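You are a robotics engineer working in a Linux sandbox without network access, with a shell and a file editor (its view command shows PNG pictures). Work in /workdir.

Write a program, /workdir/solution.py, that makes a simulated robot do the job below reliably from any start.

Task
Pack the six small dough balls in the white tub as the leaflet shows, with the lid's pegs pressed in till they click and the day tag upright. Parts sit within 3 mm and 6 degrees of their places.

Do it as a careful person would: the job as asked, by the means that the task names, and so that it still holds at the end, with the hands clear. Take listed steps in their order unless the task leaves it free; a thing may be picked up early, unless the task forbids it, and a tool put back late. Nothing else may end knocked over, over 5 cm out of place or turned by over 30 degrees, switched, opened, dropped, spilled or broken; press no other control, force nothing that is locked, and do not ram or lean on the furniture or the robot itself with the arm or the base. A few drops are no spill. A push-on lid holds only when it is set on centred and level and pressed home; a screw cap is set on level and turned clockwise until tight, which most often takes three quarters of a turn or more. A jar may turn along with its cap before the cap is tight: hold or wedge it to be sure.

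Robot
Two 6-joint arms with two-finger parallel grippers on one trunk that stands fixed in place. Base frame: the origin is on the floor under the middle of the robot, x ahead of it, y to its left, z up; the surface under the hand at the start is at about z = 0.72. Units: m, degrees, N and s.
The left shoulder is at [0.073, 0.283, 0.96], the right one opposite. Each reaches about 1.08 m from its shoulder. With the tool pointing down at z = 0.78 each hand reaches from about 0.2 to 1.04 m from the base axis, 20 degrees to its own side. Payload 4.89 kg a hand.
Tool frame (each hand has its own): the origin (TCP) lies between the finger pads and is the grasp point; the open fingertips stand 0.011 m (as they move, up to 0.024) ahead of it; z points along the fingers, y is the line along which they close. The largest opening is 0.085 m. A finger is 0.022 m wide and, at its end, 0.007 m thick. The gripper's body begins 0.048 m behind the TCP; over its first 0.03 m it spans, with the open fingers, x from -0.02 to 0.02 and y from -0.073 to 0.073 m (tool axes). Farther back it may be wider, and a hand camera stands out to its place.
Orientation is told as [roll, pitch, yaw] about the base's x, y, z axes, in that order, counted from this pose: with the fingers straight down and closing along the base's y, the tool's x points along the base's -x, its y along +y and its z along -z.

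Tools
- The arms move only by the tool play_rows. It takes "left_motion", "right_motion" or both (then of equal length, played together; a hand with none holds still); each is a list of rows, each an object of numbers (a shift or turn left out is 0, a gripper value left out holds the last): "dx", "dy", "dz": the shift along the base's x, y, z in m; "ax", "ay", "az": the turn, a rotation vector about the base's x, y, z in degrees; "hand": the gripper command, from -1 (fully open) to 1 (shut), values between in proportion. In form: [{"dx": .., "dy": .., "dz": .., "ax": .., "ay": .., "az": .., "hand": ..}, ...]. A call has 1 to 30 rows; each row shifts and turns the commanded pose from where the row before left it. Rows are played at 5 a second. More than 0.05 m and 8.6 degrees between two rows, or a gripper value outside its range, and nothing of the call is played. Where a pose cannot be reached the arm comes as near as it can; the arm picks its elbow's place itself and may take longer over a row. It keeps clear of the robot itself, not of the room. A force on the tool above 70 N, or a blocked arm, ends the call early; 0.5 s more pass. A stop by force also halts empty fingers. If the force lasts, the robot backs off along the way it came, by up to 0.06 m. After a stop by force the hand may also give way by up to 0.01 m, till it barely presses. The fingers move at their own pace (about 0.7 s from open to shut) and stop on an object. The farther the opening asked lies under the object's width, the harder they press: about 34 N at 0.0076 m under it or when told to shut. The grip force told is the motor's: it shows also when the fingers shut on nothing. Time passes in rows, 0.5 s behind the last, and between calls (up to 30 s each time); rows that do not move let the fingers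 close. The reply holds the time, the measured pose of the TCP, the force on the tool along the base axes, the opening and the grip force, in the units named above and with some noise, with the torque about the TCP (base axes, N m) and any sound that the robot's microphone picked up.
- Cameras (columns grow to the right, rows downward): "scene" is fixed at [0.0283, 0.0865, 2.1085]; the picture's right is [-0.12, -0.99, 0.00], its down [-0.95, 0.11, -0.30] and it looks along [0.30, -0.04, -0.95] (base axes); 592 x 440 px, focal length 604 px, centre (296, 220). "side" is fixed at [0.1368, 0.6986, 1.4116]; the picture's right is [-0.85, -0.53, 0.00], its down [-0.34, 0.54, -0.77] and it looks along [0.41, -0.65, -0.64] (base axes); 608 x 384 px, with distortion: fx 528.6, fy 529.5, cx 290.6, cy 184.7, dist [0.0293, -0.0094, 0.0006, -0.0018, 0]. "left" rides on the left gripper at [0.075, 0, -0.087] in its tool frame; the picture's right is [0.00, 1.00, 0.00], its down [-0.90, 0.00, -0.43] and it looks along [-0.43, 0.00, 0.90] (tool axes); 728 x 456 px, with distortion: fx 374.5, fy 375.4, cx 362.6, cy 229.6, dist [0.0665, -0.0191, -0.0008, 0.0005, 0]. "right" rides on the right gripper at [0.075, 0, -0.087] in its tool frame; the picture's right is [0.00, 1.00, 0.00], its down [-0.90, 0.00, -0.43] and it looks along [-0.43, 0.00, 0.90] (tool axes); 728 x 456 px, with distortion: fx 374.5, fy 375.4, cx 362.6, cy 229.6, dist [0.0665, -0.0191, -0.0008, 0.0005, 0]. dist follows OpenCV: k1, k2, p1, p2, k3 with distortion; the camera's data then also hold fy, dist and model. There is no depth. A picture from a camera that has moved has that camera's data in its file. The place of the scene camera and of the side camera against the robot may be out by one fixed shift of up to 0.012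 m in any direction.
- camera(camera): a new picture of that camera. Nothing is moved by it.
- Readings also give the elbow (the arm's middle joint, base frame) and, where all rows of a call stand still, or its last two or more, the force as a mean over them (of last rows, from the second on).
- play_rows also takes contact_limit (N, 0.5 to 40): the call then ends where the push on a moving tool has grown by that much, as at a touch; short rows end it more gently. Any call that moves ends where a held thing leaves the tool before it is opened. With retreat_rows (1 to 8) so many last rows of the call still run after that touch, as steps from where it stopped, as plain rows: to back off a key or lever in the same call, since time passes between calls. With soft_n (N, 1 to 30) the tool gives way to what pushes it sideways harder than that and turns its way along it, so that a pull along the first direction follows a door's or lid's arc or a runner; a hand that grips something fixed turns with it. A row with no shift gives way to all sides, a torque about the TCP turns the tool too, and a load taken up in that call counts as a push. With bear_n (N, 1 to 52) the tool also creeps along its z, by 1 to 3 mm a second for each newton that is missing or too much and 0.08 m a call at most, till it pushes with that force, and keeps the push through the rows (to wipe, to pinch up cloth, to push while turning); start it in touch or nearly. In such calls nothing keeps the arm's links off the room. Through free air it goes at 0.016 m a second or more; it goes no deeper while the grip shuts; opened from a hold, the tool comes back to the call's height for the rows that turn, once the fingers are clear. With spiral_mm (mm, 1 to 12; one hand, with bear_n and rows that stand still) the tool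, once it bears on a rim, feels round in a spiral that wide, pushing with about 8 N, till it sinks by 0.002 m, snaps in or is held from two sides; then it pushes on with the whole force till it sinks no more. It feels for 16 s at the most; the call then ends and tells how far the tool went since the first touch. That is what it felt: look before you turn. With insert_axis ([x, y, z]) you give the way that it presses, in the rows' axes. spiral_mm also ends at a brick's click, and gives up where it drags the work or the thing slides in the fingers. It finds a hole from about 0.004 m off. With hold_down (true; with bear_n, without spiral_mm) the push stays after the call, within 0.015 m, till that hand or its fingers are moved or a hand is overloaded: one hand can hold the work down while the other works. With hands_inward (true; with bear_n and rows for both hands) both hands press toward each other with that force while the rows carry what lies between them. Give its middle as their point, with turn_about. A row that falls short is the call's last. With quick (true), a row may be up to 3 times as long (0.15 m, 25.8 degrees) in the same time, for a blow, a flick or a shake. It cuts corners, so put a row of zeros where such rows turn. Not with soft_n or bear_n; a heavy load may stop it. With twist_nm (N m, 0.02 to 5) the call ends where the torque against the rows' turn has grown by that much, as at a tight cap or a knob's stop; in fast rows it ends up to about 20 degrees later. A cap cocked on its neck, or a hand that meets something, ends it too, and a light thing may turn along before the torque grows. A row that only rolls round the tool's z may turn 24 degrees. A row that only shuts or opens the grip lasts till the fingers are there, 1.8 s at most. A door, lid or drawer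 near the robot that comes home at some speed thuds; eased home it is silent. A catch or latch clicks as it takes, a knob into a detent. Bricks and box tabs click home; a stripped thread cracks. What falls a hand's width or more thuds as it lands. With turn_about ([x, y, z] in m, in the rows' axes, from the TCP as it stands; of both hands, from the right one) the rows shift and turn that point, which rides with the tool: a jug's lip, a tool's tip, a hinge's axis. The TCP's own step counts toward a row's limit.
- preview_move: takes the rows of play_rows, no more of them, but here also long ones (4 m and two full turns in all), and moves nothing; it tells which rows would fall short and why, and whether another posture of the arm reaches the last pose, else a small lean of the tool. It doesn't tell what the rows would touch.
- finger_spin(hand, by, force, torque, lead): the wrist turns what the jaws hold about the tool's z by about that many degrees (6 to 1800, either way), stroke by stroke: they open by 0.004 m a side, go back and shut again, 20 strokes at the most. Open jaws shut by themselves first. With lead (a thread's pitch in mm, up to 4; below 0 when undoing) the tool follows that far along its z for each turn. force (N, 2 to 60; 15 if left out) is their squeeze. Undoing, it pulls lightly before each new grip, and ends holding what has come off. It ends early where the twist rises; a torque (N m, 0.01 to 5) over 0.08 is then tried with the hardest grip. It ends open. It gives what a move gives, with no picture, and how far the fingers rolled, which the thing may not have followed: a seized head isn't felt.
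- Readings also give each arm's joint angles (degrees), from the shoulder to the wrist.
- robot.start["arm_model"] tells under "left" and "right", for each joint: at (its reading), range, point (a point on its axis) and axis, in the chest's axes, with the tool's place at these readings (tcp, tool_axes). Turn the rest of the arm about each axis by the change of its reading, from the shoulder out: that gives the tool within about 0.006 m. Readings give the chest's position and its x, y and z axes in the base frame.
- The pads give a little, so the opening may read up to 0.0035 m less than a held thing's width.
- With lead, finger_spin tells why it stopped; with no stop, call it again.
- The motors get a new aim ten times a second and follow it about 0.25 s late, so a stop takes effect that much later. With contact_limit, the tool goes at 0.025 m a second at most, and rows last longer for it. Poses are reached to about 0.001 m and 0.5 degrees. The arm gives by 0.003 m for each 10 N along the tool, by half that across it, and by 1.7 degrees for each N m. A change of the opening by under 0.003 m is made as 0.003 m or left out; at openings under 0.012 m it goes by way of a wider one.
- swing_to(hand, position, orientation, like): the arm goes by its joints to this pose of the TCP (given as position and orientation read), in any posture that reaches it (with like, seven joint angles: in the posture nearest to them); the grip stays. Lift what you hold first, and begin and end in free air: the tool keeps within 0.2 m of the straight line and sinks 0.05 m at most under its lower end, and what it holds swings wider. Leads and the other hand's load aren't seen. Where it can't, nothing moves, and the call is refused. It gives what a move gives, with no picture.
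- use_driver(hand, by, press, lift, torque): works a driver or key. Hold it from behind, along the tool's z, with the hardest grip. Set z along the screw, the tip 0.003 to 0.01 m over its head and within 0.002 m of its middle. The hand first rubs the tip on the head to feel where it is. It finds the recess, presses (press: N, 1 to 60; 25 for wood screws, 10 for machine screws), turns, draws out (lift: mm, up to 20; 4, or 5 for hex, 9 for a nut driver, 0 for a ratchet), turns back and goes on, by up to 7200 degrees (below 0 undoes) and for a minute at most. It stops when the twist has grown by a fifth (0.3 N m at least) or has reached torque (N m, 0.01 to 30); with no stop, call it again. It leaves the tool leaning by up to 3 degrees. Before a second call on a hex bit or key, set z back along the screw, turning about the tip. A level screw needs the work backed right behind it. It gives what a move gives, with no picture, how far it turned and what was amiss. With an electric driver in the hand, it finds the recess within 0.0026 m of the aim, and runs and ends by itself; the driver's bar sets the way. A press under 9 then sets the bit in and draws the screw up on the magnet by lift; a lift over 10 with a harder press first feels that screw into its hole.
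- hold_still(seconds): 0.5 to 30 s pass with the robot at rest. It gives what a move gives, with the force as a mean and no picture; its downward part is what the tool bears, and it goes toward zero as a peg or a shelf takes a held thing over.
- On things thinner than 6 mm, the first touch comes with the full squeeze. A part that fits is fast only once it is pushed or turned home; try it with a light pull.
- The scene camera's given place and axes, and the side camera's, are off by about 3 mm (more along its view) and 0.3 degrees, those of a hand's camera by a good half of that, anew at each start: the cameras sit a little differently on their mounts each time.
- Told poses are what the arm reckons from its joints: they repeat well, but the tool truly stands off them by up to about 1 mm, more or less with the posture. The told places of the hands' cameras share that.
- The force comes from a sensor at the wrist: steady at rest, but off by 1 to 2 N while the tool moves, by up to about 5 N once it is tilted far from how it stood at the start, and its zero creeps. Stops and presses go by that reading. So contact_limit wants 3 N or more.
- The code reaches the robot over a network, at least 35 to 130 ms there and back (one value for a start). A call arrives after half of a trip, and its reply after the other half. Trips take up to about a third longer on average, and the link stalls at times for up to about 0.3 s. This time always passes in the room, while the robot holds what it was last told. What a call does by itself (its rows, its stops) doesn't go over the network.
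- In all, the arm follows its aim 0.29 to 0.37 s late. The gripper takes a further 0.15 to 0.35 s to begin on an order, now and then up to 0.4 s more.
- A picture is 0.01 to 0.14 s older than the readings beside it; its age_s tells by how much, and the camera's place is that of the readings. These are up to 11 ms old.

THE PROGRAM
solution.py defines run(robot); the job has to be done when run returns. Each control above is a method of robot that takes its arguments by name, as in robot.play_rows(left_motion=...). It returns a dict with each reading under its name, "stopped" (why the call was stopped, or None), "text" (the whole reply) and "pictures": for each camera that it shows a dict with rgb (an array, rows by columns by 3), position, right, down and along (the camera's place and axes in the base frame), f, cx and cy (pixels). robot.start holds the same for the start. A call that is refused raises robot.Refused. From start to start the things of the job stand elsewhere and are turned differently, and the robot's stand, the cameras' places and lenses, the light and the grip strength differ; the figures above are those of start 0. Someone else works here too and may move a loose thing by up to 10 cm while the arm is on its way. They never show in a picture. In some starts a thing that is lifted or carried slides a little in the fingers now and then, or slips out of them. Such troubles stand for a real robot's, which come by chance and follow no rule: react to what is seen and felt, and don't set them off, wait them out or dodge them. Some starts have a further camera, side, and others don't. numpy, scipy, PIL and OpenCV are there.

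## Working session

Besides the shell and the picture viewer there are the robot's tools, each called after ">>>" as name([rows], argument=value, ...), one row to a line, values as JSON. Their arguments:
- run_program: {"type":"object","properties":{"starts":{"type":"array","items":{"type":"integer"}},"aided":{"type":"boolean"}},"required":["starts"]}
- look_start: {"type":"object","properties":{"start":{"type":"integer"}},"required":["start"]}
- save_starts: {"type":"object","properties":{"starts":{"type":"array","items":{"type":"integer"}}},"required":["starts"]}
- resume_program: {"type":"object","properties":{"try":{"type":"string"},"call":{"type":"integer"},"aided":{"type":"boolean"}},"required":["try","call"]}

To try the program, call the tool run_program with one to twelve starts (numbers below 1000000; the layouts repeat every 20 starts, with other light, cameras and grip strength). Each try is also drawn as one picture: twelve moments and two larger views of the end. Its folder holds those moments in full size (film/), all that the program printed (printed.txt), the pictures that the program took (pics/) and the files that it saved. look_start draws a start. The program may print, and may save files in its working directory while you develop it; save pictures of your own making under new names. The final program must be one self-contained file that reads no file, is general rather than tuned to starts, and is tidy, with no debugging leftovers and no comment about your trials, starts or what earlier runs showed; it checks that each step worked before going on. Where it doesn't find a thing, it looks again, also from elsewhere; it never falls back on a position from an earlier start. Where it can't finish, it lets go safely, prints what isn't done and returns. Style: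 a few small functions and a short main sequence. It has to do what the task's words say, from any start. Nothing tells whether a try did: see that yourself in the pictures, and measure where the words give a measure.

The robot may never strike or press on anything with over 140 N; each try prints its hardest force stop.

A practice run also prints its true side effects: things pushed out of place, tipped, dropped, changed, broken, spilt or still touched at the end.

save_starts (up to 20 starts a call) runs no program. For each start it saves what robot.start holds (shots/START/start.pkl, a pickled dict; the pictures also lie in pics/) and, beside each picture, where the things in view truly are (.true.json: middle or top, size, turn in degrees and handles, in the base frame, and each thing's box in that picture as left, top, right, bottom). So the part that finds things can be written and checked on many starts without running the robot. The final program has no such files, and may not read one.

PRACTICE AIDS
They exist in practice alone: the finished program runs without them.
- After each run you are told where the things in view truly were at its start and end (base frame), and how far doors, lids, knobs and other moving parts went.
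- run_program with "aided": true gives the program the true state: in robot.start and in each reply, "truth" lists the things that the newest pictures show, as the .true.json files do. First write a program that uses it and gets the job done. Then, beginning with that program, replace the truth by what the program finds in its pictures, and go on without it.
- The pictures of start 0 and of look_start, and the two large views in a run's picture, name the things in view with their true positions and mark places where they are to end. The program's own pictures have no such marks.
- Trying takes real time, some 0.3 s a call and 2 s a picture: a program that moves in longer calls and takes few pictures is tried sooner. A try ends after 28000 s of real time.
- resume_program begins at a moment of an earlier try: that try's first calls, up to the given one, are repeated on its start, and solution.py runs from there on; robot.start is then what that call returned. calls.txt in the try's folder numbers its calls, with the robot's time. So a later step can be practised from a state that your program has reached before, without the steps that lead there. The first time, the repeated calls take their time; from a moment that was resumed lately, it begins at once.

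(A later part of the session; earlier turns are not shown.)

```bash
cd /workdir; cat solution.py | sed -n 520,1000p
```

```text
    return [dict(zip(("dx", "dy", "dz", "ax", "ay", "az"), np.r_[(Q - P)[:3, 3] / 1000, turn_of(Q @ inv(P))].tolist()))
            for P, Q in zip(path, path[1:])]


def route(start, goal):
    """The corners of a way to the goal that leads over everything on the table."""
    level = max(TABLE + 130, min(start[2, 3], goal[2, 3]))
    return [raised(T, level - T[2, 3]) for T in (start, goal) if T[2, 3] < level - 1] + [goal]


# What a hand holds: the part, the grip, the part's pose in the hand, and where it can be set down again.
Load = namedtuple("Load", "part grip held origin")


class Arm:
    """One arm, its gripper and its camera. reply, the robot's latest, is shared with the other arm."""

    def __init__(self, robot, side, reply):
        self.robot, self.side, self.sign, self.reply = robot, side, 1 if side == "left" else -1, reply
        self.home = pose(430, 600 * self.sign, 1050)
        self.mount = inv(self.pose) @ camera_pose(robot.start["pictures"][side])
        self.posture = self.reading("joint angles").tolist()
        self.fix, self.gains = np.eye(4), 1
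        self.opening, self.load = 85, None

    def reading(self, name):
        return np.array(self.reply[f"{self.side}_{name}"])

    @property
    def pose(self):
        return pose(*self.reading("position") * 1000, *self.reading("orientation")[::-1])

    @property
    def gap(self):
        return float(self.reading("finger_gap")) * 1000

    def play(self, rows, **options):
        """Play rows. Tells whether they ran to their end."""
        self.reply.update(self.robot.play_rows(**{f"{self.side}_motion": rows}, **options))
        return not self.reply["stopped"] and "out of reach" not in self.reply["text"]

    def move(self, *goals, step=35, **options):
        """Go straight through these poses. Tells whether the hand arrived."""
        rows = rows_along([self.pose, *goals], step, 8) + [{}]
        return all(self.play(rows[i:i + 30], **options) for i in range(0, len(rows), 30))

    def go(self, *goals, step=35):
        arrived = self.move(*goals, step=step)
        self.check_hold()
        if not arrived:
            raise Failed(f"the {self.side} arm was stopped on its way")

    def travel(self, goal):
        self.go(*route(self.pose, goal))

    def feel(self, way, touch):
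        """Go through poses, the first in free air, till the force touch is felt."""
        self.go(way[0], step=12)
        self.move(*way, step=min(0.45 * touch, 3), contact_limit=touch)
        self.check_hold()

    def press(self, forces):
        """Feel round for a hole, and push straight down into it, harder each time. Tells whether it clicked."""
        for force in forces:
            self.play([{}] * 5, bear_n=force, spiral_mm=4, insert_axis=[0, 0, -1])
            if "snap" in self.reply["text"]:
                return True
        return False

    def weight(self):
        self.reply.update(self.robot.hold_still(seconds=0.5))
        return -self.reading("force")[2]

    def distance_to(self, T):
        return norm((self.pose - T)[:3, 3])

    def strain(self, T):
        """How awkward a hand pose is for this arm."""
        x, y = put(T, np.array([0, 0, 250]))[:2] - (73, 283 * self.sign)
        twist = abs(yaw_of(T) - np.degrees(np.arctan2(y, x)))
        cramp = np.interp(np.hypot(x, y), (0, 230, 270), (500, 8, 0))
        droop = 500 * (tilt_of(T) > 75)  # behind a level hand, the forearm dips to the table
        return tilt_of(T) + 0.1 * twist + 3 * max(twist - 145, 0) + cramp + droop

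    def reaches(self, poses):
        path = [self.pose]
        for goal in poses:
            path += route(path[-1], goal)
        text = self.robot.preview_move(**{f"{self.side}_motion": rows_along(path, 500, 90)})["text"]
        return "fall short" not in text

    def park(self):
        if apart(self.pose, self.home) > 10:
            self.move(raised(self.pose, np.clip(self.home[2, 3] - self.pose[2, 3], 0, 120)))
            if not self.move(self.home):
                with contextlib.suppress(self.robot.Refused):
                    self.reply.update(self.robot.swing_to(hand=self.side, position=(self.home[:3, 3] / 1000).tolist(),
                                                          orientation=[0, 0, 0], like=self.posture))

    def grip(self, opening):
        if opening != self.opening:
            self.opening = opening
            rows = [{"hand": float(np.clip(1 - opening / 42.65, -1, 1))}, {}, {}]
            if not self.play(rows):
                self.play(rows)

    def close_on(self, opening):
        """Close to an opening. On a soft thing, which isn't shut on, go on in small steps till it is felt."""
        self.grip(opening)
        while opening and self.opening > opening - 9:
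            self.reply.update(self.robot.hold_still(seconds=1))
            if self.reading("grip_force") > 0.8:
                return
            self.grip(self.opening - 3)

    def holds(self):
        return self.gap > 2 and self.reading("grip_force") > 0.4

    def check_hold(self):
        if self.load and not (self.holds() and abs(self.gap - self.load.grip.width) < 3 + 0.25 * self.opening):
            raise Failed("it is not between the fingers")

    def look(self, at_load=False):
        """A picture, with the fingers and, unless it is looked at, their load left out."""
        view = View(self.robot.camera(camera=self.side)["pictures"][self.side], self.fix, self.gains)
        view.hand = view.told @ inv(self.mount)
        view.hide(gripper(self.gap), view.hand, margin=7)
        if self.load and not at_load:
            view.hide(self.load.part.shape.solids, view.hand @ self.load.held, margin=8)
        view.own = view.blind
        return view


# ---------------------------------------------------------------- how the parts are held

# hand: the hand's pose in the part's frame. width: the part's, between the pads.
# wide, tight, loose: the openings to come with, to hold and to let go.
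# deeper: how much farther the fingers go if nothing stops them. risk: how much less sure it is.
Grip = namedtuple("Grip", "hand width wide tight loose deeper risk")


def grip_at(tips, width, risk=0, deeper=0, slack=12):
    """A firm grip, given by the pose of the fingertips in the part's frame."""
    risk += 3 * deeper + 5 * (12 - slack)
    return Grip(tips @ pose(z=fingertip(width)), width, width + slack, 0, width + 8, deeper, risk)


def by_faces(xs, z, leans):
    return [grip_at(pose(x, 0, z, 0, lean), 4, abs(x + 1) / 3) for x in xs for lean in leans]


def by_edges(xs):
    """Grips across a divider that lies flat or aslant."""
    return [grip_at(pose(x, 0, 17, 0, 0, slant - 90) @ pose(0, 0, -17 * sin - depth, spin),
                    34 * np.sqrt(1 - sin ** 2) + 4 * sin, abs(x) / 4 + 1.5 * abs(slant), 6 - depth, slack)
            for x in xs for slant in (-36, -24, -12, 0, 12, 24, 36) for sin in [abs(np.sin(np.radians(slant)))]
            for depth in (6, 0) for spin in (0, 180) for slack in (12, 5)]


def by_sides(z, width):
    """Grips across a peg or tag that has fallen over."""
    return [grip_at(pose(0, 0, z, 90, lean) @ pose(0, 0, -depth, spin), width, 0, 6 - depth, slack)
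            for lean in (60, 90, 110, 135) for depth in (6, 0) for spin in (0, 180) for slack in (12, 5)]


def one_end_first(length):
    """A divider's way past the rim: one end dips in and is laid against the wall, then the other follows."""
    slant = -np.degrees(14 / length)
    return [pose(2, 0, 61, 0, slant), pose(2, 0, 48, 0, slant), pose(-1.8, 0, 48, 0, slant),
            pose(-1.8, 0, 39), pose(-1, 0, 34), pose(-1, 0, -5)]


# rest: its height as it is laid out. sunk: how much of it its holder or seat hides. holder: what it stands in.
# way: the poses, counted from its place, by which it goes in. touch: the force that tells that it is blocked.
# push: the forces with which it is pressed in if it is not home then. weight: its most, in N.
# caught: the height over its place up to which the tub keeps it from falling over.
# grips: those that can put it in its place. pickups: those after which the other hand has to take it over.
Part = namedtuple("Part", "shape rest sunk holder way touch push weight caught grips pickups")
RACK = [box(85, 22, (0, 0)), box((46, 64), 9, (12, 12)), box((-64, -46), 9, (12, 12))]
LONG_DIVIDER = Part(LONG, 6, -1, RACK, one_end_first(213), 8, (), 0.4, 15,
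                    by_faces((0, -15, 15, -55, 55, -82, 82), 14, (0, -20, 20)),
                    by_edges((-90, -65, -45, -20, 20, 45, 65, 90)) + by_faces((-60, -20, 20, 60), 18, (135, 225)))
SHORT_DIVIDER = Part(SHORT, 6, -1, RACK, one_end_first(143), 8, (), 0.4, 15,
                     by_faces((-20, 20, -35, 35, -49, 49), 14, (0, -20, 20)),
                     by_edges((-58, -44, -28, 0, 28, 44, 58)) + by_faces((-50, -28, 28, 50), 18, (135, 225)))
DOUGH_BALL = Part(BALL, 4, -1, [box(45, 45, (0, 0))], [pose(z=55), pose(z=-0.5)], 4, (), 1, 12,
                  [Grip(pose(0, 0, 33, 45), 45, 64, 45, 54, 0, 0)], [])
TUB_LID = Part(LID, 0, 6.5, [], [pose(z=22), pose(z=-5)], 10, (), 3, 22, [grip_at(pose(z=14), 16)], [])
LOCKING_PEG = Part(PEG, 5, 15, [box(20, 20, (1, 1)), box(10, 10, (13, 13))], [pose(z=28), pose(z=19)],
                   6, (32, 52), 0.2, 8,
                   [grip_at(pose(z=18.7), 18), grip_at(pose(-6, 0, 23.5, 0, 30), 18),
                    grip_at(pose(-1, 0, 24.8, 0, 45), 18, 50)], by_sides(2, 8.5))
DAY_TAG = Part(TAG, 5, 17, [box(26, 20, (1, 1)), box(24, 6, (13, 13))], [pose(z=28), pose(z=-3)],
               6, (10,), 0.2, 10,
               [grip_at(pose(0, -4, 27, 90), 40), grip_at(pose(0, -9.5, 35.5, 90, 30), 40)],
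               by_sides(11, 40) + by_faces((0,), 11, (-110, -90, -70, 70, 90, 110)))

# The leaflet's steps: each part and its place in the tub's frame.
STEPS = [(LONG_DIVIDER, pose(z=4)),
         *[(SHORT_DIVIDER, pose(x, 0, 4, 90)) for x in (36, -36)],
         *[(DOUGH_BALL, pose(x, y, 4)) for x in (72, 0, -72) for y in (37, -37)],
         (TUB_LID, pose(z=45)),
         *[(LOCKING_PEG, pose(x, 0, 40)) for x in (-HOLE_X, HOLE_X)],
         (DAY_TAG, pose(0, POCKET_Y, 10))]

# What the fingers have to keep clear of: the tub's floor, pocket, walls, lugs and ribs, and the leaflet behind it.
TUB_WALLS = [box(111, 76, (4, 4)), POCKET,
             *[solid * (x, y, 1) for x in (1, -1) for y in (1, -1) for solid in (
                 box(111, (72, 76), (52, 52)), box((107, 111), 76, (52, 52)), box((111, 136), 16, (52, 52)),
                 box((30, 42), (64, 72), (34, 34)), box((99, 107), 6, (34, 34)))]]
LEAFLET_FOOT, LEAFLET_LEAN = 100, 0.7
LEAFLET = [box(310, (LEAFLET_FOOT + LEAFLET_LEAN * z, 420), (z, z)) for z in range(10, 250, 10)]


def twins(shape, step=90):
    """The turns of a part about its own upright that change nothing."""
    return [pose(yaw=yaw) for yaw in range(0, 360, shape.period or step)]


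def as_seen(part, T=np.eye(4)):
    """The part's shape, less what a socket hides of it when it is upright."""
    return part.shape._replace(sunk=part.sunk) if tilt_of(T) < 8 else part.shape


def difference(shape, A, B):
    """How far any point of a part lies from itself in two poses."""
    points = np.vstack(shape.solids)
    return norm(put(A, points) - put(B, points), axis=1).max()


# ---------------------------------------------------------------- keeping track of the table

class Job:
    """The two arms and what they know of the table."""

    def __init__(self, robot):
        self.robot, reply = robot, dict(robot.start)
        self.arms = [Arm(robot, "right", reply), Arm(robot, "left", reply)]
        self.tub = pose(550, 0, TABLE)
        self.cover = TUB, pose()
        self.todo, self.seated, self.loose, self.fixtures = list(STEPS), [], [], []
        self.missed = []  # hand poses in which the present part was not got hold of
        self.stands = []  # the parts that were seen standing outside the tub, and where
        self.ball_fell = False

    @property
    def other(self):
        return self.arms[self.arm is self.arms[0]]

    def parts(self):
        """The parts whose poses are known."""
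        return [(part, self.tub @ place) for part, place in self.seated] + self.loose

    def arms_for(self, T):
        aside = T[1, 3] - self.tub[1, 3]
        return sorted(self.arms, key=lambda arm: -arm.sign * aside - 300 * (arm is self.arm) + 999 * bool(arm.load))

    def use(self, arm):
        self.arm = arm
        self.other.park()

    def views(self, options, arms=None, opening=85):
        """Pictures from the first set of poses that an arm reaches."""
        for arm in arms or self.arms_for(options[0][0]) if options else ():
            self.use(arm)
            for poses in (poses for poses in options if max(map(arm.strain, poses)) < 200 and arm.reaches(poses)):
                arm.travel(poses[0])
                if not arm.load:
                    arm.grip(opening)
                views = [arm.look()]
                for T in poses[1:]:
                    arm.go(T)
                    views.append(arm.look())
                return views
        return []

    def heights(self, shape=TUB, T=None):
        """The map of the heights of what stands on the table. The leaflet stands behind a part that is seen at T."""
        points = put(pose() if T is None else inv(self.tub) @ T, np.vstack(shape.solids))
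        back = max((points @ (0, 1, -LEAFLET_LEAN)).max() - LEAFLET_FOOT, 0)
        solids = self.fixtures + [put(self.tub, solid) for solid in TUB_WALLS + [s + (0, back, 0) for s in LEAFLET]]
        solids += [put(T, solid) for part, T in self.parts() for solid in part.shape.solids]
        grid = np.full((1300, 1800), TABLE, np.float32)
        for solid in sorted(solids, key=lambda s: s[:, 2].max()):
            flat = solid[:, 1::-1] + (900, 0)
            cv2.fillConvexPoly(grid, flat[hull(flat)].round().astype(np.int32), solid[:, 2].max())
        return grid

    def doubt(self, hand):
        """How much a hand pose is like those in which the part was missed."""
        return sum(max(60 - 0.6 * apart(hand, H), 0) * (hand[:3, 1] @ H[:3, 1]) ** 2 for H in self.missed)

    def avoid(self, hand, opening):
        """Note that something unseen stands where the fingertips are."""
        self.fixtures += [put(hand, solid[solid[:, 2] < 0]) for solid in gripper(opening)[::3]]

    def prepare(self, views, shape, near=None):
        """Tell the views what can stand before this part, and leave out the known ones of its colour."""
        heights = self.heights(shape, near)
        for view in views:
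            view.heights, view.blind = heights, view.own
            for part, T in self.parts():
                if part.shape.colour is shape.colour:
                    view.hide(part.shape.solids, T, margin=2)


def viewpoint(point, height, yaw, angle, aside=0, lean=0):
    """The hand pose whose camera, height above the point, sees it at this angle from the vertical.

    With lean, all that is tipped away from the robot, which gives a near arm more room.
    """
    return pose(*point, 0, lean) @ pose(yaw=yaw) @ pose(75 - height * np.tan(np.radians(angle)), aside, height - 87.5)


def settle(views, shape, T, reach):
    """Fit a part that may lie any way, though rather on one of its faces."""
    free = range(6) if shape.period else (X, Y, Z, PITCH, ROLL)
    T = fit(views, shape, right_way_up(views, shape, T), free, reach, pose(*bounds(shape)[0]))
    flat = on_its_face(shape, T)
    flat = fit(views, shape, flat, (X, Y, Z, YAW), 4, inv(flat) @ pose(*middle(shape, flat)))
    return right_way_up(views, shape, flat if score(views, shape, flat) > score(views, shape, T) - 0.04 else T)


def ranked(views, shape, poses):
    found = sorted(((score(views, shape, T), T) for T in poses), key=lambda c: -c[0])
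    return found


def upright_ones(views, shape, rest, count):
    """Scores and poses of what looks like the part standing at this height, the best first."""
    seeds = [T for view in views if count for T in likely_places(view, shape, rest, count)]
    return ranked(views, shape, [fit(views, shape, T, reach=16 if len(views) > 1 else 4) for T in seeds])


def fallen_ones(views, shape, spot, reach, guesses):
    """Scores and poses of what looks like the part lying any way within reach of a spot, the best first."""
    poses = [settle(views, shape, T, 9) for T in likely_poses(views, shape, spot, reach, 20) + guesses]
    return ranked(views, shape, [T for T in poses
                                 if bottom(shape, T) > TABLE - 4 and (shape is not LID or tilt_of(T) < 90)])


def look_over(job, spot):
    """Three pictures of the table round a spot."""
    return job.views([[viewpoint((*spot, TABLE), 340, yaw, angle, aside, lean)
                       for angle, aside in ((28, 0), (12, -70), (12, 70))]
                      for yaw, lean in ((0, 0), (0, 15), (0, 30), (90, 0), (-90, 0))])


def places_to_look(job, shape, rest):
    """The spots that the scene camera suggests, and then all over the table."""
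    for arm in job.arms:
        arm.park()
    scene = View(job.robot.camera(camera="scene")["pictures"]["scene"])
    if shape is not job.cover[0]:
        job.prepare([scene], shape)
    yield from [T[:2, 3] for _, T in upright_ones([scene], shape, rest, 8) if apart(T, job.tub) < WORK_AREA][:2]
    yield from sorted(itertools.product((300, 480, 660), (-300, 0, 300)), key=lambda p: norm(p - job.tub[:2, 3]))


def track_tub(job, views, search=False):
    """Bring the tub's pose up to date from pictures. Tells whether they show it."""
    shape, place = job.cover
    T = fit(views, shape, job.tub @ place, reach=9)
    value, T = max([(score(views, shape, T), T), *upright_ones(views, shape, place[2, 3], 3 * search)],
                   key=lambda c: c[0])
    if value > 0.5:
        job.tub = min((T @ twin @ inv(place) for twin in twins(shape)),
                      key=lambda P: abs(wrap(yaw_of(P) - yaw_of(job.tub))))
    return value > 0.5


def find_tub(job, *first):
    for spot in itertools.chain(first, places_to_look(job, job.cover[0], job.cover[1][2, 3])):
        if (views := look_over(job, spot)) and track_tub(job, views, search=True):
            return
    raise Failed("the tub is not to be seen")


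def check_tub(job, yaw):
    """Have the working arm measure the tub from above. If it has a load, the other one searches for a lost tub."""
    arm = job.arm
    for may_search in (bool(arm.load), False):
        views = job.views([[viewpoint(put(job.tub, np.array([0, 0, 52])), 260, way, 26 if abs(way) > 50 else 20)]
                           for way in (yaw, 0)], [arm])
        if views and track_tub(job, views):
            return
        if not may_search:
            raise Failed("the tub is not where it was")
        find_tub(job, job.tub[:2, 3])


def calibrate_camera(job, arm):
    """Learn from the tub how a hand's camera sits, and its colour cast."""
    for _ in range(3):
        over = [pose(*job.tub[:2, 3], TABLE + height, yaw) @ pose(x, y) for height, yaw, x, y in
                [(190, 0, 0, 0), (150, -90, 0, 0), (130, 0, 20, 50), (130, 0, 20, -50), (150, 90, 0, 0)]]
        if not (views := job.views([over, over[:4], over[:1] + over[2:4]], [arm])):
            return
        fix, T = calibrate(views, TUB, job.tub)
        if min(score([view], TUB, T) for view in views) > 0.2:
            arm.fix, arm.gains, job.tub = fix, arm.gains * white_gains(views, T), T
            return
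        find_tub(job, job.tub[:2, 3])


def note_standing(job, views, part, spot, earlier):
    """Note the parts of a kind that stand round a spot, also at earlier poses that their colour still fills."""
    job.prepare(views, part.shape)
    shape, missing = as_seen(part), sum(p is part for p, _ in job.todo) - sum(p is part for p, _ in job.loose)
    if missing <= 0:
        return
    poses = [T for value, T in upright_ones(views, shape, part.rest, missing + 2)
             if value > 0.5 and norm(T[:2, 3] - spot) < 230]
    if part.shape.colour is BLUE:
        poses += [T for T in earlier if tilt_of(T) < 1 and min(filled(view, shape, T) for view in views) > 0.9]
    for T in poses:
        if all(apart(T, P) > 25 for p, P in job.loose if p is part):
            job.loose.append((part, T))
            if apart(T, job.tub) > 110:
                job.fixtures += [put(T, solid) for solid in part.holder]
                job.stands.append((part, T))


def survey(job, wanted, spot):
    """Note the parts that stand round a spot, and a wanted one that has fallen there."""
    views = look_over(job, spot)
    if not views:
        return
    earlier, job.loose = job.loose, [(part, T) for part, T in job.loose if norm(T[:2, 3] - spot) > 170]
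    for part in (TUB_LID, LONG_DIVIDER, SHORT_DIVIDER, DOUGH_BALL, LOCKING_PEG, DAY_TAG):
        note_standing(job, views, part, spot, [T for p, T in earlier if p is part])
    job.loose.sort(key=lambda known: norm(known[1][:2, 3] - spot))
    job.prepare(views, wanted.shape)
    places = [job.tub @ place for part, place in job.todo if part is wanted]
    if len(places) > sum(part is wanted for part, _ in job.loose):
        for view in views:
            view.hide(LEAFLET[1:], job.tub)
        found = fallen_ones(views, wanted.shape, spot, 190, places)
        job.loose[:0] = [(wanted, T) for value, T in found[:1] if value > 0.35]
    job.loose = [(part, T) for part, T in job.loose if apart(T, job.tub) < WORK_AREA]


def close_views(job, shape, T):
    """Two pictures of a part from near by, if possible with nothing in the way."""
    point, heights = middle(shape, T), job.heights(shape, T)
    height = max(130 + 0.5 * bounds(shape)[1][0], TABLE + 200 - point[2])
    along = wrap(yaw_of(T), 180) if shape.period else 0
    options = [[viewpoint(point, height, wrap(along + turn), 22, height * aside, lean) for aside in asides]
               for lean in (0, 20, 40) for turn in (0, 180, 90, -90) for asides in ((0.4, -0.4), (0.7, 0), (0, -0.7))]
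    options = [poses for poses in options
               if abs(yaw_of(poses[0])) < 130 and all(clearance(heights, P, 12) > 5 for P in poses)]
    if tilt_of(T) > 10:
        points = put(T, scatter(shape, 50))
        options.sort(key=lambda poses: -min(round(3 * in_sight(heights, (P @ job.arm.mount)[:3, 3], points).mean())
                                            for P in poses))
    return job.views(options, opening=12)


def inspect(job, part, T):
    """The part's pose from two close pictures, if it is about at T."""
    shape = as_seen(part, T)
    if not (views := close_views(job, shape, T)):
        return None
    if apart(T, job.tub) < 150 and part is not TUB_LID:
        track_tub(job, views)
    job.prepare(views, shape, T)
    shifted = fit(views, shape, T, (X, Y, Z), 16)
    free = settle(views, shape, shifted, 6)
    level = fit(views, shape, raised(shifted, T[2, 3] - shifted[2, 3]), reach=6)
    value, best = score(views, shape, level), level
    if tilt_of(T) > 1 or value < max(score(views, shape, free) - 0.12, 0.5):
        value, best = [*fallen_ones(views, part.shape, middle(shape, T)[:2], 30, [free, level]), (0, T)][0]
    return best if value > 0.35 else None


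def find(job, part):
    """The pose of a part of this kind that isn't yet known to be in its place."""
    spots = places_to_look(job, as_seen(part), part.rest)
    while True:
        if known := [number for number, (p, _) in enumerate(job.loose) if p is part]:
```

```bash
cd /workdir; cat solution.py | sed -n 1000,1472p; ls runs/041_start301 runs/041_start301/film
```

```text
        if known := [number for number, (p, _) in enumerate(job.loose) if p is part]:
            guess = job.loose.pop(known[0])[1]
            if (T := inspect(job, part, guess)) is not None:
                return T
        elif (spot := next(spots, None)) is not None:
            survey(job, part, spot)
        else:
            raise Failed(f"no {part.shape.name} is to be seen")


# ---------------------------------------------------------------- planning a grip

def clearance(heights, hand, opening, width=None):
    """How far the gripper stays above what is on the table, at an opening and as it closes to a width."""
    openings = (opening, width + 2) if width else (opening,)
    points = np.vstack([gripper_points(round(gap)) for gap in openings])
    return above(heights, put(hand @ pose(z=fingertip(opening) - fingertip(width or opening)), points)).min()


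def hands_clash(a, a_opening, b, b_opening):
    gaps, _ = KDTree(gripper_points(round(a_opening))).query(
        put(inv(a) @ b, gripper_points(round(b_opening))), distance_upper_bound=3)
    return gaps.min() < 3


def handovers(job, part, held, grip, giver):
    """Ways to pass a part to the other hand, the easiest first: the part's pose, the giver's, and the new grip."""
    taker, ways, heights = job.arms[giver is job.arms[0]], [], job.heights()
    for new, twin in itertools.product([new for new in part.grips if tilt_of(new.hand) < 1], twins(part.shape, 30)):
        a, b = inv(held @ twin), new.hand
        if hands_clash(a, grip.loose, b, new.wide + 4):
            continue
        side = (a[:3, 2] - b[:3, 2]) * giver.sign
        between = pose()
        between[:3, :3] = Rotation.align_vectors([(0, 1, 0), (0, 0, 1)], [side, a[:3, 2] + b[:3, 2] + 0.01],
                                                 [np.inf, 1])[0].as_matrix()
        for yaw, spin in itertools.product((0, -30, 30), range(0, 360, 45)):
            T = pose(max(job.tub[0, 3] - 60, 470), 0, TABLE + 160, yaw, spin) @ between @ pose(*-bounds(part.shape)[0])
            strain = giver.strain(T @ a) + taker.strain(T @ b) + new.risk + abs(yaw) / 2
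            if strain < 300 and min(clearance(heights, T @ hand, 85) for hand in (a, b)) > 15:
                ways.append((strain, T, T @ a, new))
    return [way[1:] for way in sorted(ways, key=lambda way: way[0])]


def seat_for(job, part, place, grip, heights):
    """The strain at the part's place, and that place, turned so that it suits the working arm and this grip."""
    def strain(seat):
        hand = job.tub @ seat @ grip.hand
        return job.arm.strain(hand) + 500 * (part is not DOUGH_BALL and clearance(heights, hand, grip.loose) < 0)

    return min(((strain(place @ twin), place @ twin) for twin in twins(part.shape)), key=lambda s: s[0])


def leanings(T):
    """Poses of a ball with the same middle as at T, tipped about the line between the fingers."""
    return [pose(*middle(BALL, T), yaw, lean) @ pose(0, 0, -17, -45)
            for yaw in range(0, 360, 15) for lean in (0, 7, 15, 36, -36)]


def ways_to_take(part, T, heights):
    """The grips that there is room for, each with the pose in which it counts the part to be, and its risk."""
    if not part.shape.period:
        T = T @ pose(yaw=np.degrees(np.arctan2(-T[2, 0], T[2, 1]))) if tilt_of(T) > 10 else pose(*T[:3, 3])
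    ways = [(grip, T @ twin) for grip in part.grips + part.pickups for twin in twins(part.shape, 15)]
    if part is DOUGH_BALL:  # it need not be taken square
        ways += [(part.grips[0], P) for P in leanings(T)]
    return ((grip, P, grip.risk + 2 * tilt_of(inv(T) @ P)) for grip, P in ways
            if tilt_of(P @ grip.hand) < 50 and clearance(heights, P @ grip.hand, grip.wide, grip.width) > -0.8)


def is_final(part, grip):
    """Whether the part can be put in its place with this grip."""
    return any(grip is final for final in part.grips)


def with_margin(heights):
    return cv2.dilate(heights, np.ones((9, 9), np.uint8))


def plan(job, part, T, place):
    """Choose an arm and a grip, if any will do: the grip, the part's pose as it counts it, and the hand's later yaw."""
    heights = job.heights(part.shape, T)
    roomy, ways = with_margin(heights), list(ways_to_take(part, T, heights))
    for arm in job.arms_for(T) if ways else ():
        job.use(arm)
        options = []
        for grip, P, risk in ways:
            hand = P @ grip.hand
            strain, seat = seat_for(job, part, place, grip, heights) if is_final(part, grip) else (100, None)
            narrow = clearance(roomy, hand, grip.wide, grip.width) < -0.8
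            strain += arm.strain(hand) + risk + job.doubt(hand) + 30 * narrow
            if strain < 500:
                options.append((strain, grip, P, seat))
        for _, grip, P, seat in sorted(options, key=lambda option: option[0])[:40]:
            then = [job.tub @ seat @ grip.hand] if is_final(part, grip) else [
                hand for _, hand, _ in handovers(job, part, inv(grip.hand), grip, arm)[:1]]
            if then and arm.reaches([P @ grip.hand @ pose(z=50), P @ grip.hand, *then]):
                return grip, P, yaw_of(then[0])
    return None


def plan_drag(job, part, T):
    """The shortest level shift after which there is room for a grip, and the hand pose on the part that makes it."""
    heights, points = job.heights(part.shape, T), put(T, scatter(part.shape, 200))
    roomy, size = with_margin(heights), bounds(part.shape)[1]
    along = T[:3, size.argmax()] * (1, 1, 0)
    heading = np.degrees(np.arctan2(along[1], along[0]))
    points_on = [middle(part.shape, T) + share * size.max() * along for share in (0, 0.15, -0.15, 0.3, -0.3)]
    hands = [pose(*point, 0, lean) @ pose(0, 0, fingertip(0), heading + turn)
             for lean in (0, 30) for point in points_on for turn in (90, -90, 0, 180)]
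    for arm in job.arms_for(T):
        job.use(arm)
        usable = [H for H in hands if clearance(heights, H, 0) > 0 and arm.strain(H) < 60 and arm.reaches([H])]
        for distance, turn in itertools.product((15, 30, 45, 60, 80, 110), range(0, 360, 30)) if usable else ():
            path = np.linspace(0, distance * pose(yaw=heading + turn)[:3, 0], distance // 3)
            blocked, shift = above(heights, points + path[:, None]) < -3, pose(*path[-1])
            if (blocked.any(0) & ~blocked[0]).sum() > 4 or not any(
                    arm.strain(P @ grip.hand) < 60 for grip, P, _ in ways_to_take(part, shift @ T, roomy)):
                continue
            for H in sorted(usable, key=job.doubt):
                if all(clearance(heights, pose(*by) @ H, 0) > 0 for by in path) and arm.reaches([H, shift @ H]):
                    return shift, H
    return None


# ---------------------------------------------------------------- handling

def clear_of_all(job, hand):
    """The working hand's pose, raised or lowered so that its load passes over the tub."""
    shape, place = job.cover
    lowest = bottom(job.arm.load.part.shape, hand @ job.arm.load.held)
    return raised(hand, put(job.tub @ place, np.vstack(shape.solids))[:, 2].max() + 20 - lowest)


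def release(arm):
    """Let the load go, and draw the hand back."""
    opening, arm.load = arm.load.grip.loose, None
    arm.grip(opening)
    arm.go(arm.pose @ pose(z=45), step=10)


def lift(job, tare):
    """Raise the load clear of the tub. If something heavier comes up with it, put it back."""
    arm, start = job.arm, job.arm.pose
    arm.go(raised(start, 20), step=8)
    if arm.weight() - tare > arm.load.part.weight + 2.2:
        job.avoid(raised(start, 3), arm.load.grip.wide)
        arm.move(raised(start, -5), step=3, contact_limit=10)
        release(arm)
        raise Failed("it is stuck")
    arm.go(clear_of_all(job, arm.pose), step=15)


def last_look(job, part, T, grip):
    """Go just above the part, and measure its pose once more."""
    arm, shape = job.arm, as_seen(part, T)
    arm.travel(T @ grip.hand @ pose(z=50))
    arm.grip(85)
    view = arm.look()
    job.prepare([view], shape, T)
    seen = fit([view], shape, T, (Y, YAW) if bounds(shape)[1][0] > 100 else (X, Y), 9, grip.hand)
    if filled(view, shape, seen) < 0.5:
        raise Failed("it is not where it was")
    return seen


def pick(job, part, T, grip):
    """Take up the part that the working hand is just above."""
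    arm, hand = job.arm, T @ grip.hand
    arm.grip(grip.wide)
    tare = arm.weight()
    end = hand @ pose(z=-0.7 - grip.deeper)
    arm.feel([hand @ pose(z=22), end], min(part.touch, 5))
    if arm.distance_to(end) > grip.deeper + 3.5:
        job.avoid(arm.pose, grip.wide)
        raise Failed("something is in the fingers' way")
    arm.close_on(grip.tight)
    offset = numbers(inv(hand) @ arm.pose)
    arm.load = Load(part, grip, inv(grip.hand @ pose(offset[X], 0, offset[Z])), T)
    arm.check_hold()
    del job.missed[-1:]
    lift(job, tare)


def measure_load(job, side_view, doubt):
    """Measure the load's pose in the working hand afresh, and take it if it is off by more than the doubt."""
    arm, (part, _, held, _) = job.arm, job.arm.load
    views = [arm.look(at_load=True), side_view]
    hand, shape, pads = views[0].hand, part.shape, inv(held) @ pose(z=-15)
    job.prepare(views[:1], shape)
    side = put(inv(hand), side_view.T[:3, 3])[1]
    side_view.hide([solid for solid in gripper(arm.gap) if solid[:, 1].mean() * side > 0], hand, margin=3)
    guesses = [moved(hand @ held, (Z, PITCH), by, pads) for by in itertools.product((0, -10), (0, -12, 12))]
    value, seen = ranked(views[1:], shape, [fit(views[1:], shape, T, (X, Z, PITCH), 12, pads) for T in guesses])[0]
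    seen = fit(views, shape, seen, (X, Z, PITCH), 2.5, pads)
    if value > 0.4 and difference(shape, seen, hand @ held) > doubt:
        arm.load = arm.load._replace(held=inv(hand) @ seen)


def check_slide(job):
    """Show the load to the other hand's camera, which looks at it level, to see whether it has slid."""
    arm, other = job.arm, job.other
    arm.travel(pose(*job.tub[:2, 3], TABLE + 180, 0, numbers(arm.load.grip.hand)[PITCH]))
    point = middle(arm.load.part.shape, arm.pose @ arm.load.held)
    beside = pose(*point, -90 * other.sign) @ pose(-150, 0, 54, 0, -65)
    if other.reaches([beside]):
        other.grip(85)
        other.travel(beside)
        view = other.look()
        other.go(other.home)
        arm.check_hold()
        measure_load(job, view, 2)


def hand_over(job):
    """Pass the load to the other hand, which takes it so that it can put it in its place."""
    giver, taker = job.arm, job.other
    part, old, held, origin = giver.load
    for T, hand, grip in handovers(job, part, held, old, giver)[:8]:
        if giver.reaches([hand]):
            giver.travel(hand)
            if taker.reaches([T @ grip.hand @ pose(z=70), T @ grip.hand]):
                break
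    else:
        raise Failed("the hands can't meet")
    taker.travel(T @ grip.hand @ pose(z=70))
    taker.grip(85)
    measure_load(job, taker.look(), 0)
    T = giver.pose @ giver.load.held @ inv(hand @ held) @ T
    taker.grip(grip.wide + 4)
    taker.feel([T @ grip.hand @ pose(z=25), T @ grip.hand], 5)
    if taker.distance_to(T @ grip.hand) > 3.5:
        raise Failed("the other hand can't get at it")
    taker.close_on(grip.tight)
    if not taker.holds():
        raise Failed("the other hand has missed it")
    taker.load = Load(part, grip, inv(grip.hand), pose(*middle(part.shape, origin)[:2], TABLE, yaw_of(T)))
    release(giver)
    giver.go(giver.pose @ pose(z=20))
    job.use(taker)


def put_in(job, place):
    """Carry the load to its place, lower it in and let go. Tells whether it clicked."""
    arm, (part, grip, _, _) = job.arm, job.arm.load
    _, seat = seat_for(job, part, place, grip, job.heights())
    for attempt in range(3):
        arm.go(clear_of_all(job, job.tub @ seat @ part.way[0] @ inv(arm.load.held)))
        if attempt or part is not TUB_LID and score([arm.look()], job.cover[0], job.tub @ job.cover[1]) < 0.3:
            check_tub(job, yaw_of(arm.pose))
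        home, *way = [job.tub @ seat @ T @ inv(arm.load.held) for T in (pose(), *part.way)]
        arm.go(clear_of_all(job, way[0]))
        tare = arm.weight()
        arm.feel(way, part.touch)
        clicked = (arm.pose - home)[2, 3] > 2 and arm.press(part.push)
        if clicked or -3.3 < (arm.pose - home)[2, 3] < part.caught:
            release(arm)
            return clicked
        lift(job, tare)
        check_slide(job)
    raise Failed("it doesn't go in")


def coax(job, T, place):
    """Nudge a ball to the middle of its cell, with a light pinch along each diagonal. Returns the last of them."""
    arm = job.arm
    check_tub(job, 0)
    hands = [job.tub @ place @ pose(yaw=yaw) for yaw in (45, 135)]
    for off, hand in sorted(((abs(put(inv(H), middle(BALL, T))[1]), H) for H in hands), key=lambda c: -c[0]):
        height, pinch = (np.interp(off, (0, 3, 6, 12), by) for by in ((36, 42, 46, 50), (46, 44, 41, 36)))
        arm.grip(53)
        arm.go(raised(hand, 80))
        arm.feel([raised(hand, 70), raised(hand, height)], 3)
        arm.grip(pinch)
        arm.grip(53)
        arm.go(raised(hand, 80), step=10)
    return hand


def tamp(job, part, T):
    """Push a part that stands in its hole home with the shut fingers."""
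    arm, top = job.arm, pose(*T[:3, 3]) @ pose(z=bounds(part.shape)[1][2] + fingertip(0))
    arm.grip(0)
    arm.travel(raised(top, 40))
    arm.feel([raised(top, 10), raised(top, -5)], part.touch)
    arm.play([{}] * 12, bear_n=part.push[-1])
    arm.go(raised(top, 40))


def drag(job, shift, hand):
    """Press the shut fingers on a fallen part and draw it along."""
    arm = job.arm
    job.missed.append(hand)
    arm.grip(0)
    arm.travel(raised(hand, 60))
    arm.feel([raised(hand, 25), raised(hand, -2)], 4)
    arm.move(shift @ arm.pose, step=5, bear_n=5)
    arm.go(raised(arm.pose, 60), step=15)
    return shift


def let_go(job):
    """Set down what a hand still holds where it was taken from, and draw the hands back."""
    for arm in sorted(job.arms, key=lambda arm: bool(arm.load)):
        if arm.load and arm.holds():
            job.use(arm)
            down = arm.load.origin @ inv(arm.load.held)
            arm.move(*route(arm.pose, raised(down, 30)))
            for aside in (0, 1.2, -1.2, 2.4, -2.4, 0):  # a holder's slot has to be felt for
                arm.move(raised(down, 22) @ pose(y=aside), step=8)
                arm.move(down @ pose(y=aside), step=1.8, contact_limit=4)
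                if arm.distance_to(down) < 5:
                    break
            job.loose.append((arm.load.part, arm.load.origin))
        arm.load = None
        if apart(arm.pose, arm.home) > 10:
            arm.grip(min(max(arm.opening, arm.gap + 8), 85))
            arm.move(arm.pose @ pose(z=50), step=15)


def sits(part, T, place):
    """Whether a part's pose is that of its place. All but the balls are held sideways once they are down."""
    shift = middle(part.shape, T - place) @ place[:3, :3]
    off = norm(shift * ((1, 1, 0.4) if part is DOUGH_BALL else (0.3, 0.7, 1.1)))
    turn = min(norm(turn_of(inv(place @ twin) @ T)) for twin in twins(part.shape))
    return off < 2.6 and (turn if part.shape.period else tilt_of(T)) < (ROLLS_BACK if part is DOUGH_BALL else 6)


def take(job, part, grip, T, yaw):
    """Take the part so that it can be put in its place, which is measured by the arm that will do so."""
    if is_final(part, grip) and not hides_tub(part, T):
        check_tub(job, yaw)
    job.missed.append(T @ grip.hand)
    pick(job, part, last_look(job, part, T, grip), grip)
    if not is_final(part, grip):
        hand_over(job)
        check_tub(job, 0)


def hovers(T, place):
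    """Whether a ball seems to be clear of its cell's floor, as it does when it is upside down."""
    return middle(BALL, T - place)[2] > (1.7 if tilt_of(T) < ROLLS_BACK else 4.2)


def turned_over(T):
    """The pose of a ball that is upside down, and seems to hover upright at T."""
    return raised(moved(T, [PITCH], [180], pose(*bounds(BALL)[0])), -3)


def set_aside(job, T):
    """Set the ball that was taken at T down where one has stood, nearer to upright. Returns its pose as then seen."""
    arm, heights = job.arm, job.heights()
    grip, skew = arm.load.grip, inv(arm.load.origin) @ T
    spots = [S for part, S in job.stands if part is DOUGH_BALL and above(heights, put(S, BALL.solids[0])).min() > -1]
    ways = [raised(P, spot[2, 3] - bottom(BALL, P @ skew)) for spot in spots for P in leanings(spot)]
    ways.sort(key=lambda P: 2 * tilt_of(P @ skew) + arm.strain(P @ grip.hand))
    origin = next((P for P in ways if clearance(heights, P @ grip.hand, 85) > 0
                   and arm.reaches([P @ grip.hand, P @ grip.hand @ pose(z=50)])), arm.load.origin)
    arm.load, expected = arm.load._replace(origin=origin), origin @ skew
    let_go(job)
    T = inspect(job, job.loose.pop()[0], expected)
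    return turned_over(T) if T is not None and tilt_of(inv(expected) @ T) > 90 else T


def in_cell(part, T, place):
    off = middle(BALL, T - place)
    return part is DOUGH_BALL and norm(off[:2]) < 35 and off[2] < 17


def mend_ball(job, T, place):
    """Centre a ball in its cell; if it is there and not upright, take it out. Returns its pose as then seen."""
    centred = norm(middle(BALL, T - job.tub @ place)[:2]) < 2
    diagonal = coax(job, T, place)
    if not centred or tilt_of(T) < ROLLS_BACK:
        return inspect(job, DOUGH_BALL, job.tub @ place)
    pick(job, DOUGH_BALL, diagonal @ pose(yaw=-45), DOUGH_BALL.grips[0]._replace(wide=53))
    return set_aside(job, T)


def hides_tub(part, T):
    return part is TUB_LID and middle(LID, T)[2] > TABLE + 20


def check_unclicked(job, part, place):
    """The pose of a part that was put in without a click. A peg is first given another push."""
    if part.push:  # that may have shifted the tub
        check_tub(job, 0)
    T = inspect(job, part, job.tub @ place)
    if part is LOCKING_PEG and T is not None and apart(T, job.tub @ place) < 3 and tilt_of(T) < 15:
        tamp(job, part, T)
        return inspect(job, part, job.tub @ place)
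    return T


def bring(job, part, T, place):
    """Move a part from its pose T to a place, or else to where it is easier to take. Returns its pose as then seen."""
    if in_cell(part, T, job.tub @ place):
        return mend_ball(job, T, place)
    if choice := plan(job, part, T, place):
        grip, P, yaw = choice
        take(job, part, grip, P, yaw)
        if part is DOUGH_BALL and tilt_of(inv(T) @ P) > ROLLS_BACK:
            return set_aside(job, T)
        return job.tub @ place if put_in(job, place) else check_unclicked(job, part, place)
    if (tilt_of(T) > 20 or part is DOUGH_BALL) and (choice := plan_drag(job, part, T)):
        return inspect(job, part, drag(job, *choice) @ T)
    job.loose.append((part, T))
    return find(job, part)


def look_again(job, part):
    """After a mishap: empty the hands, and see afresh where the tub (unless the lid hides it) and the part are."""
    spot = job.arm.pose[:2, 3]
    job.ball_fell |= part is DOUGH_BALL
    let_go(job)
    if part is TUB_LID:
        track_tub(job, look_over(job, job.tub[:2, 3]), search=True)
    else:
        find_tub(job, job.tub[:2, 3])
    survey(job, part, spot)
    return find(job, part)


def do_step(job):
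    """Bring the next part to its place, and see that it sits there."""
    part = job.todo[0][0]
    T = first = find(job, part)
    for _ in range(ROUNDS):
        free = [number for number, (p, _) in enumerate(job.todo) if p is part]
        number = min(free, key=lambda n: min(norm(middle(part.shape, job.tub @ job.todo[n][1] - T)[:2]), 35))
        place = job.todo[number][1]
        if in_cell(part, T, job.tub @ place) and hovers(T, job.tub @ place):
            T = turned_over(T)
        if sits(part, T, job.tub @ place):
            job.seated.append(job.todo.pop(number))
            job.missed.clear()
            if part is TUB_LID:
                job.cover = as_seen(part), place
            return
        try:
            if (T := bring(job, part, T, inv(job.tub) @ first if hides_tub(part, T) else place)) is None:
                raise Failed("it is not where it should be")
        except Failed as trouble:
            print(f"{part.shape.name}: {trouble}; looking again")
            T = look_again(job, part)
    raise Failed(f"the {part.shape.name} doesn't get to its place")


def recheck_balls(job):
    """A ball that fell may have pushed others aside: have them all seen to once more."""
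    for ball in [step for step in job.seated if step[0] is DOUGH_BALL]:
        job.seated = [step for step in job.seated if step is not ball]
        job.todo.insert(0, ball)
        job.loose.insert(0, (DOUGH_BALL, job.tub @ ball[1]))
        do_step(job)


def run(robot):
    job = Job(robot)
    try:
        find_tub(job)
        for arm in (job.other, job.arm):
            calibrate_camera(job, arm)
        while job.todo:
            if job.ball_fell and job.todo[0][0] is TUB_LID:
                recheck_balls(job)
            do_step(job)
        print("The tub is packed.")
    except (Failed, robot.Refused) as trouble:
        print(f"Stopped: {trouble}. Not in place:", ", ".join(part.shape.name for part, _ in job.todo))
        let_go(job)
    for arm in job.arms:
        arm.park()
runs/041_start301:
calls.txt
film
film.png
pics
printed.txt
solution.py

runs/041_start301/film:
00_0s.png
01_40s.png
02_77s.png
03_127s.png
04_187s.png
05_261s.png
06_326s.png
07_434s.png
08_604s.png
09_717s.png
10_836s.png
11_963s.png
```

View /workdir/runs/041_start301/film.png

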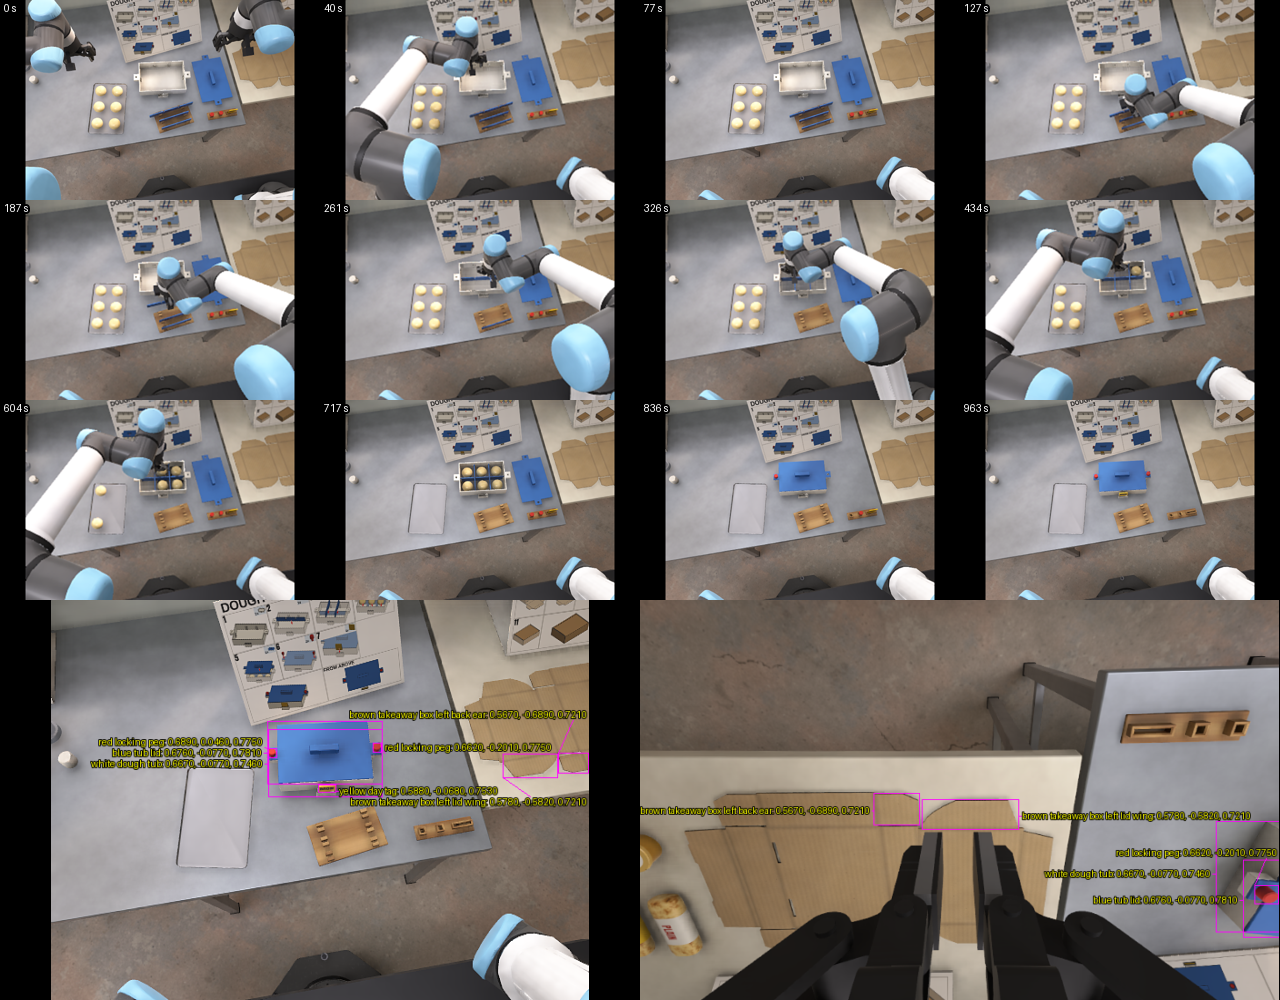

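```bash
cd /workdir; for s in 300 301 302 303 304 305 306 307 308 309; do echo "== $s"; cat runs/041_start$s/printed.txt; tail -1 runs/041_start$s/calls.txt; done; python -c "
from PIL import Image
print(Image.open('runs/041_start301/film.png').size)"; ls start0 start0/pics; ls dev
```

```text
== 300
long divider: it is not between the fingers; looking again
Stopped: the long divider doesn't get to its place. Not in place: long divider, short divider, short divider, dough ball, dough ball, dough ball, dough ball, dough ball, dough ball, lid, peg, peg, day tag
651 464.1 s play_rows
== 301
long divider: it is not between the fingers; looking again
The tub is packed.
582 963.1 s play_rows
== 302
The tub is packed.
544 897.6 s play_rows
== 303
dough ball: the left arm was stopped on its way; looking again
lid: it is not between the fingers; looking again
lid: something is in the fingers' way; looking again
The tub is packed.
674 1019.3 s play_rows
== 304
dough ball: the right arm was stopped on its way; looking again
The tub is packed.
647 989.2 s play_rows
== 305
The tub is packed.
544 865.4 s play_rows
== 306
The tub is packed.
535 868.7 s play_rows
== 307
dough ball: it is not between the fingers; looking again
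The tub is packed.
634 1026.2 s play_rows
== 308
The tub is packed.
557 905.7 s play_rows
== 309
The tub is packed.
571 916.6 s play_rows
(1280, 1000)
start0:
pics

start0/pics:
000_left.json
000_left.png
000_right.json
000_right.png
000_scene.json
000_scene.png
000_side.json
000_side.png
b1.py
b2.py
b3.py
b4.py
b5.py
b6.py
b7.py
base.py
c1.pkl
c1.py
c2.py
c3.py
e1.py
e2.py
e3.py
ed.py
exp_043.py
f1.py
final_a.py
geo.py
mont.py
off.py
p1.py
p2.py
p3.py
p4.py
p5.py
p6.py
p7.py
probe1.py
probe2.py
probe3.py
probe4.py
probe5.py
probe6.py
q1.py
q2.py
q3.py
q4.py
q5.py
r1.py
r2.py
r3.py
r4.py
r5.py
r6.py
r7.py
resume.py
sheet.py
small.pkl
src_v1
src_v10
src_v2
src_v3
src_v4
src_v5
src_v6
src_v7
src_v8
src_v9
t1.py
t2.py
t3.py
t4.py
t5.py
t6.py
t7.py
t8.py
t9.py
tools.py
u1.py
u2.py
u3.py
u4.py
u5.py
v0.py
```

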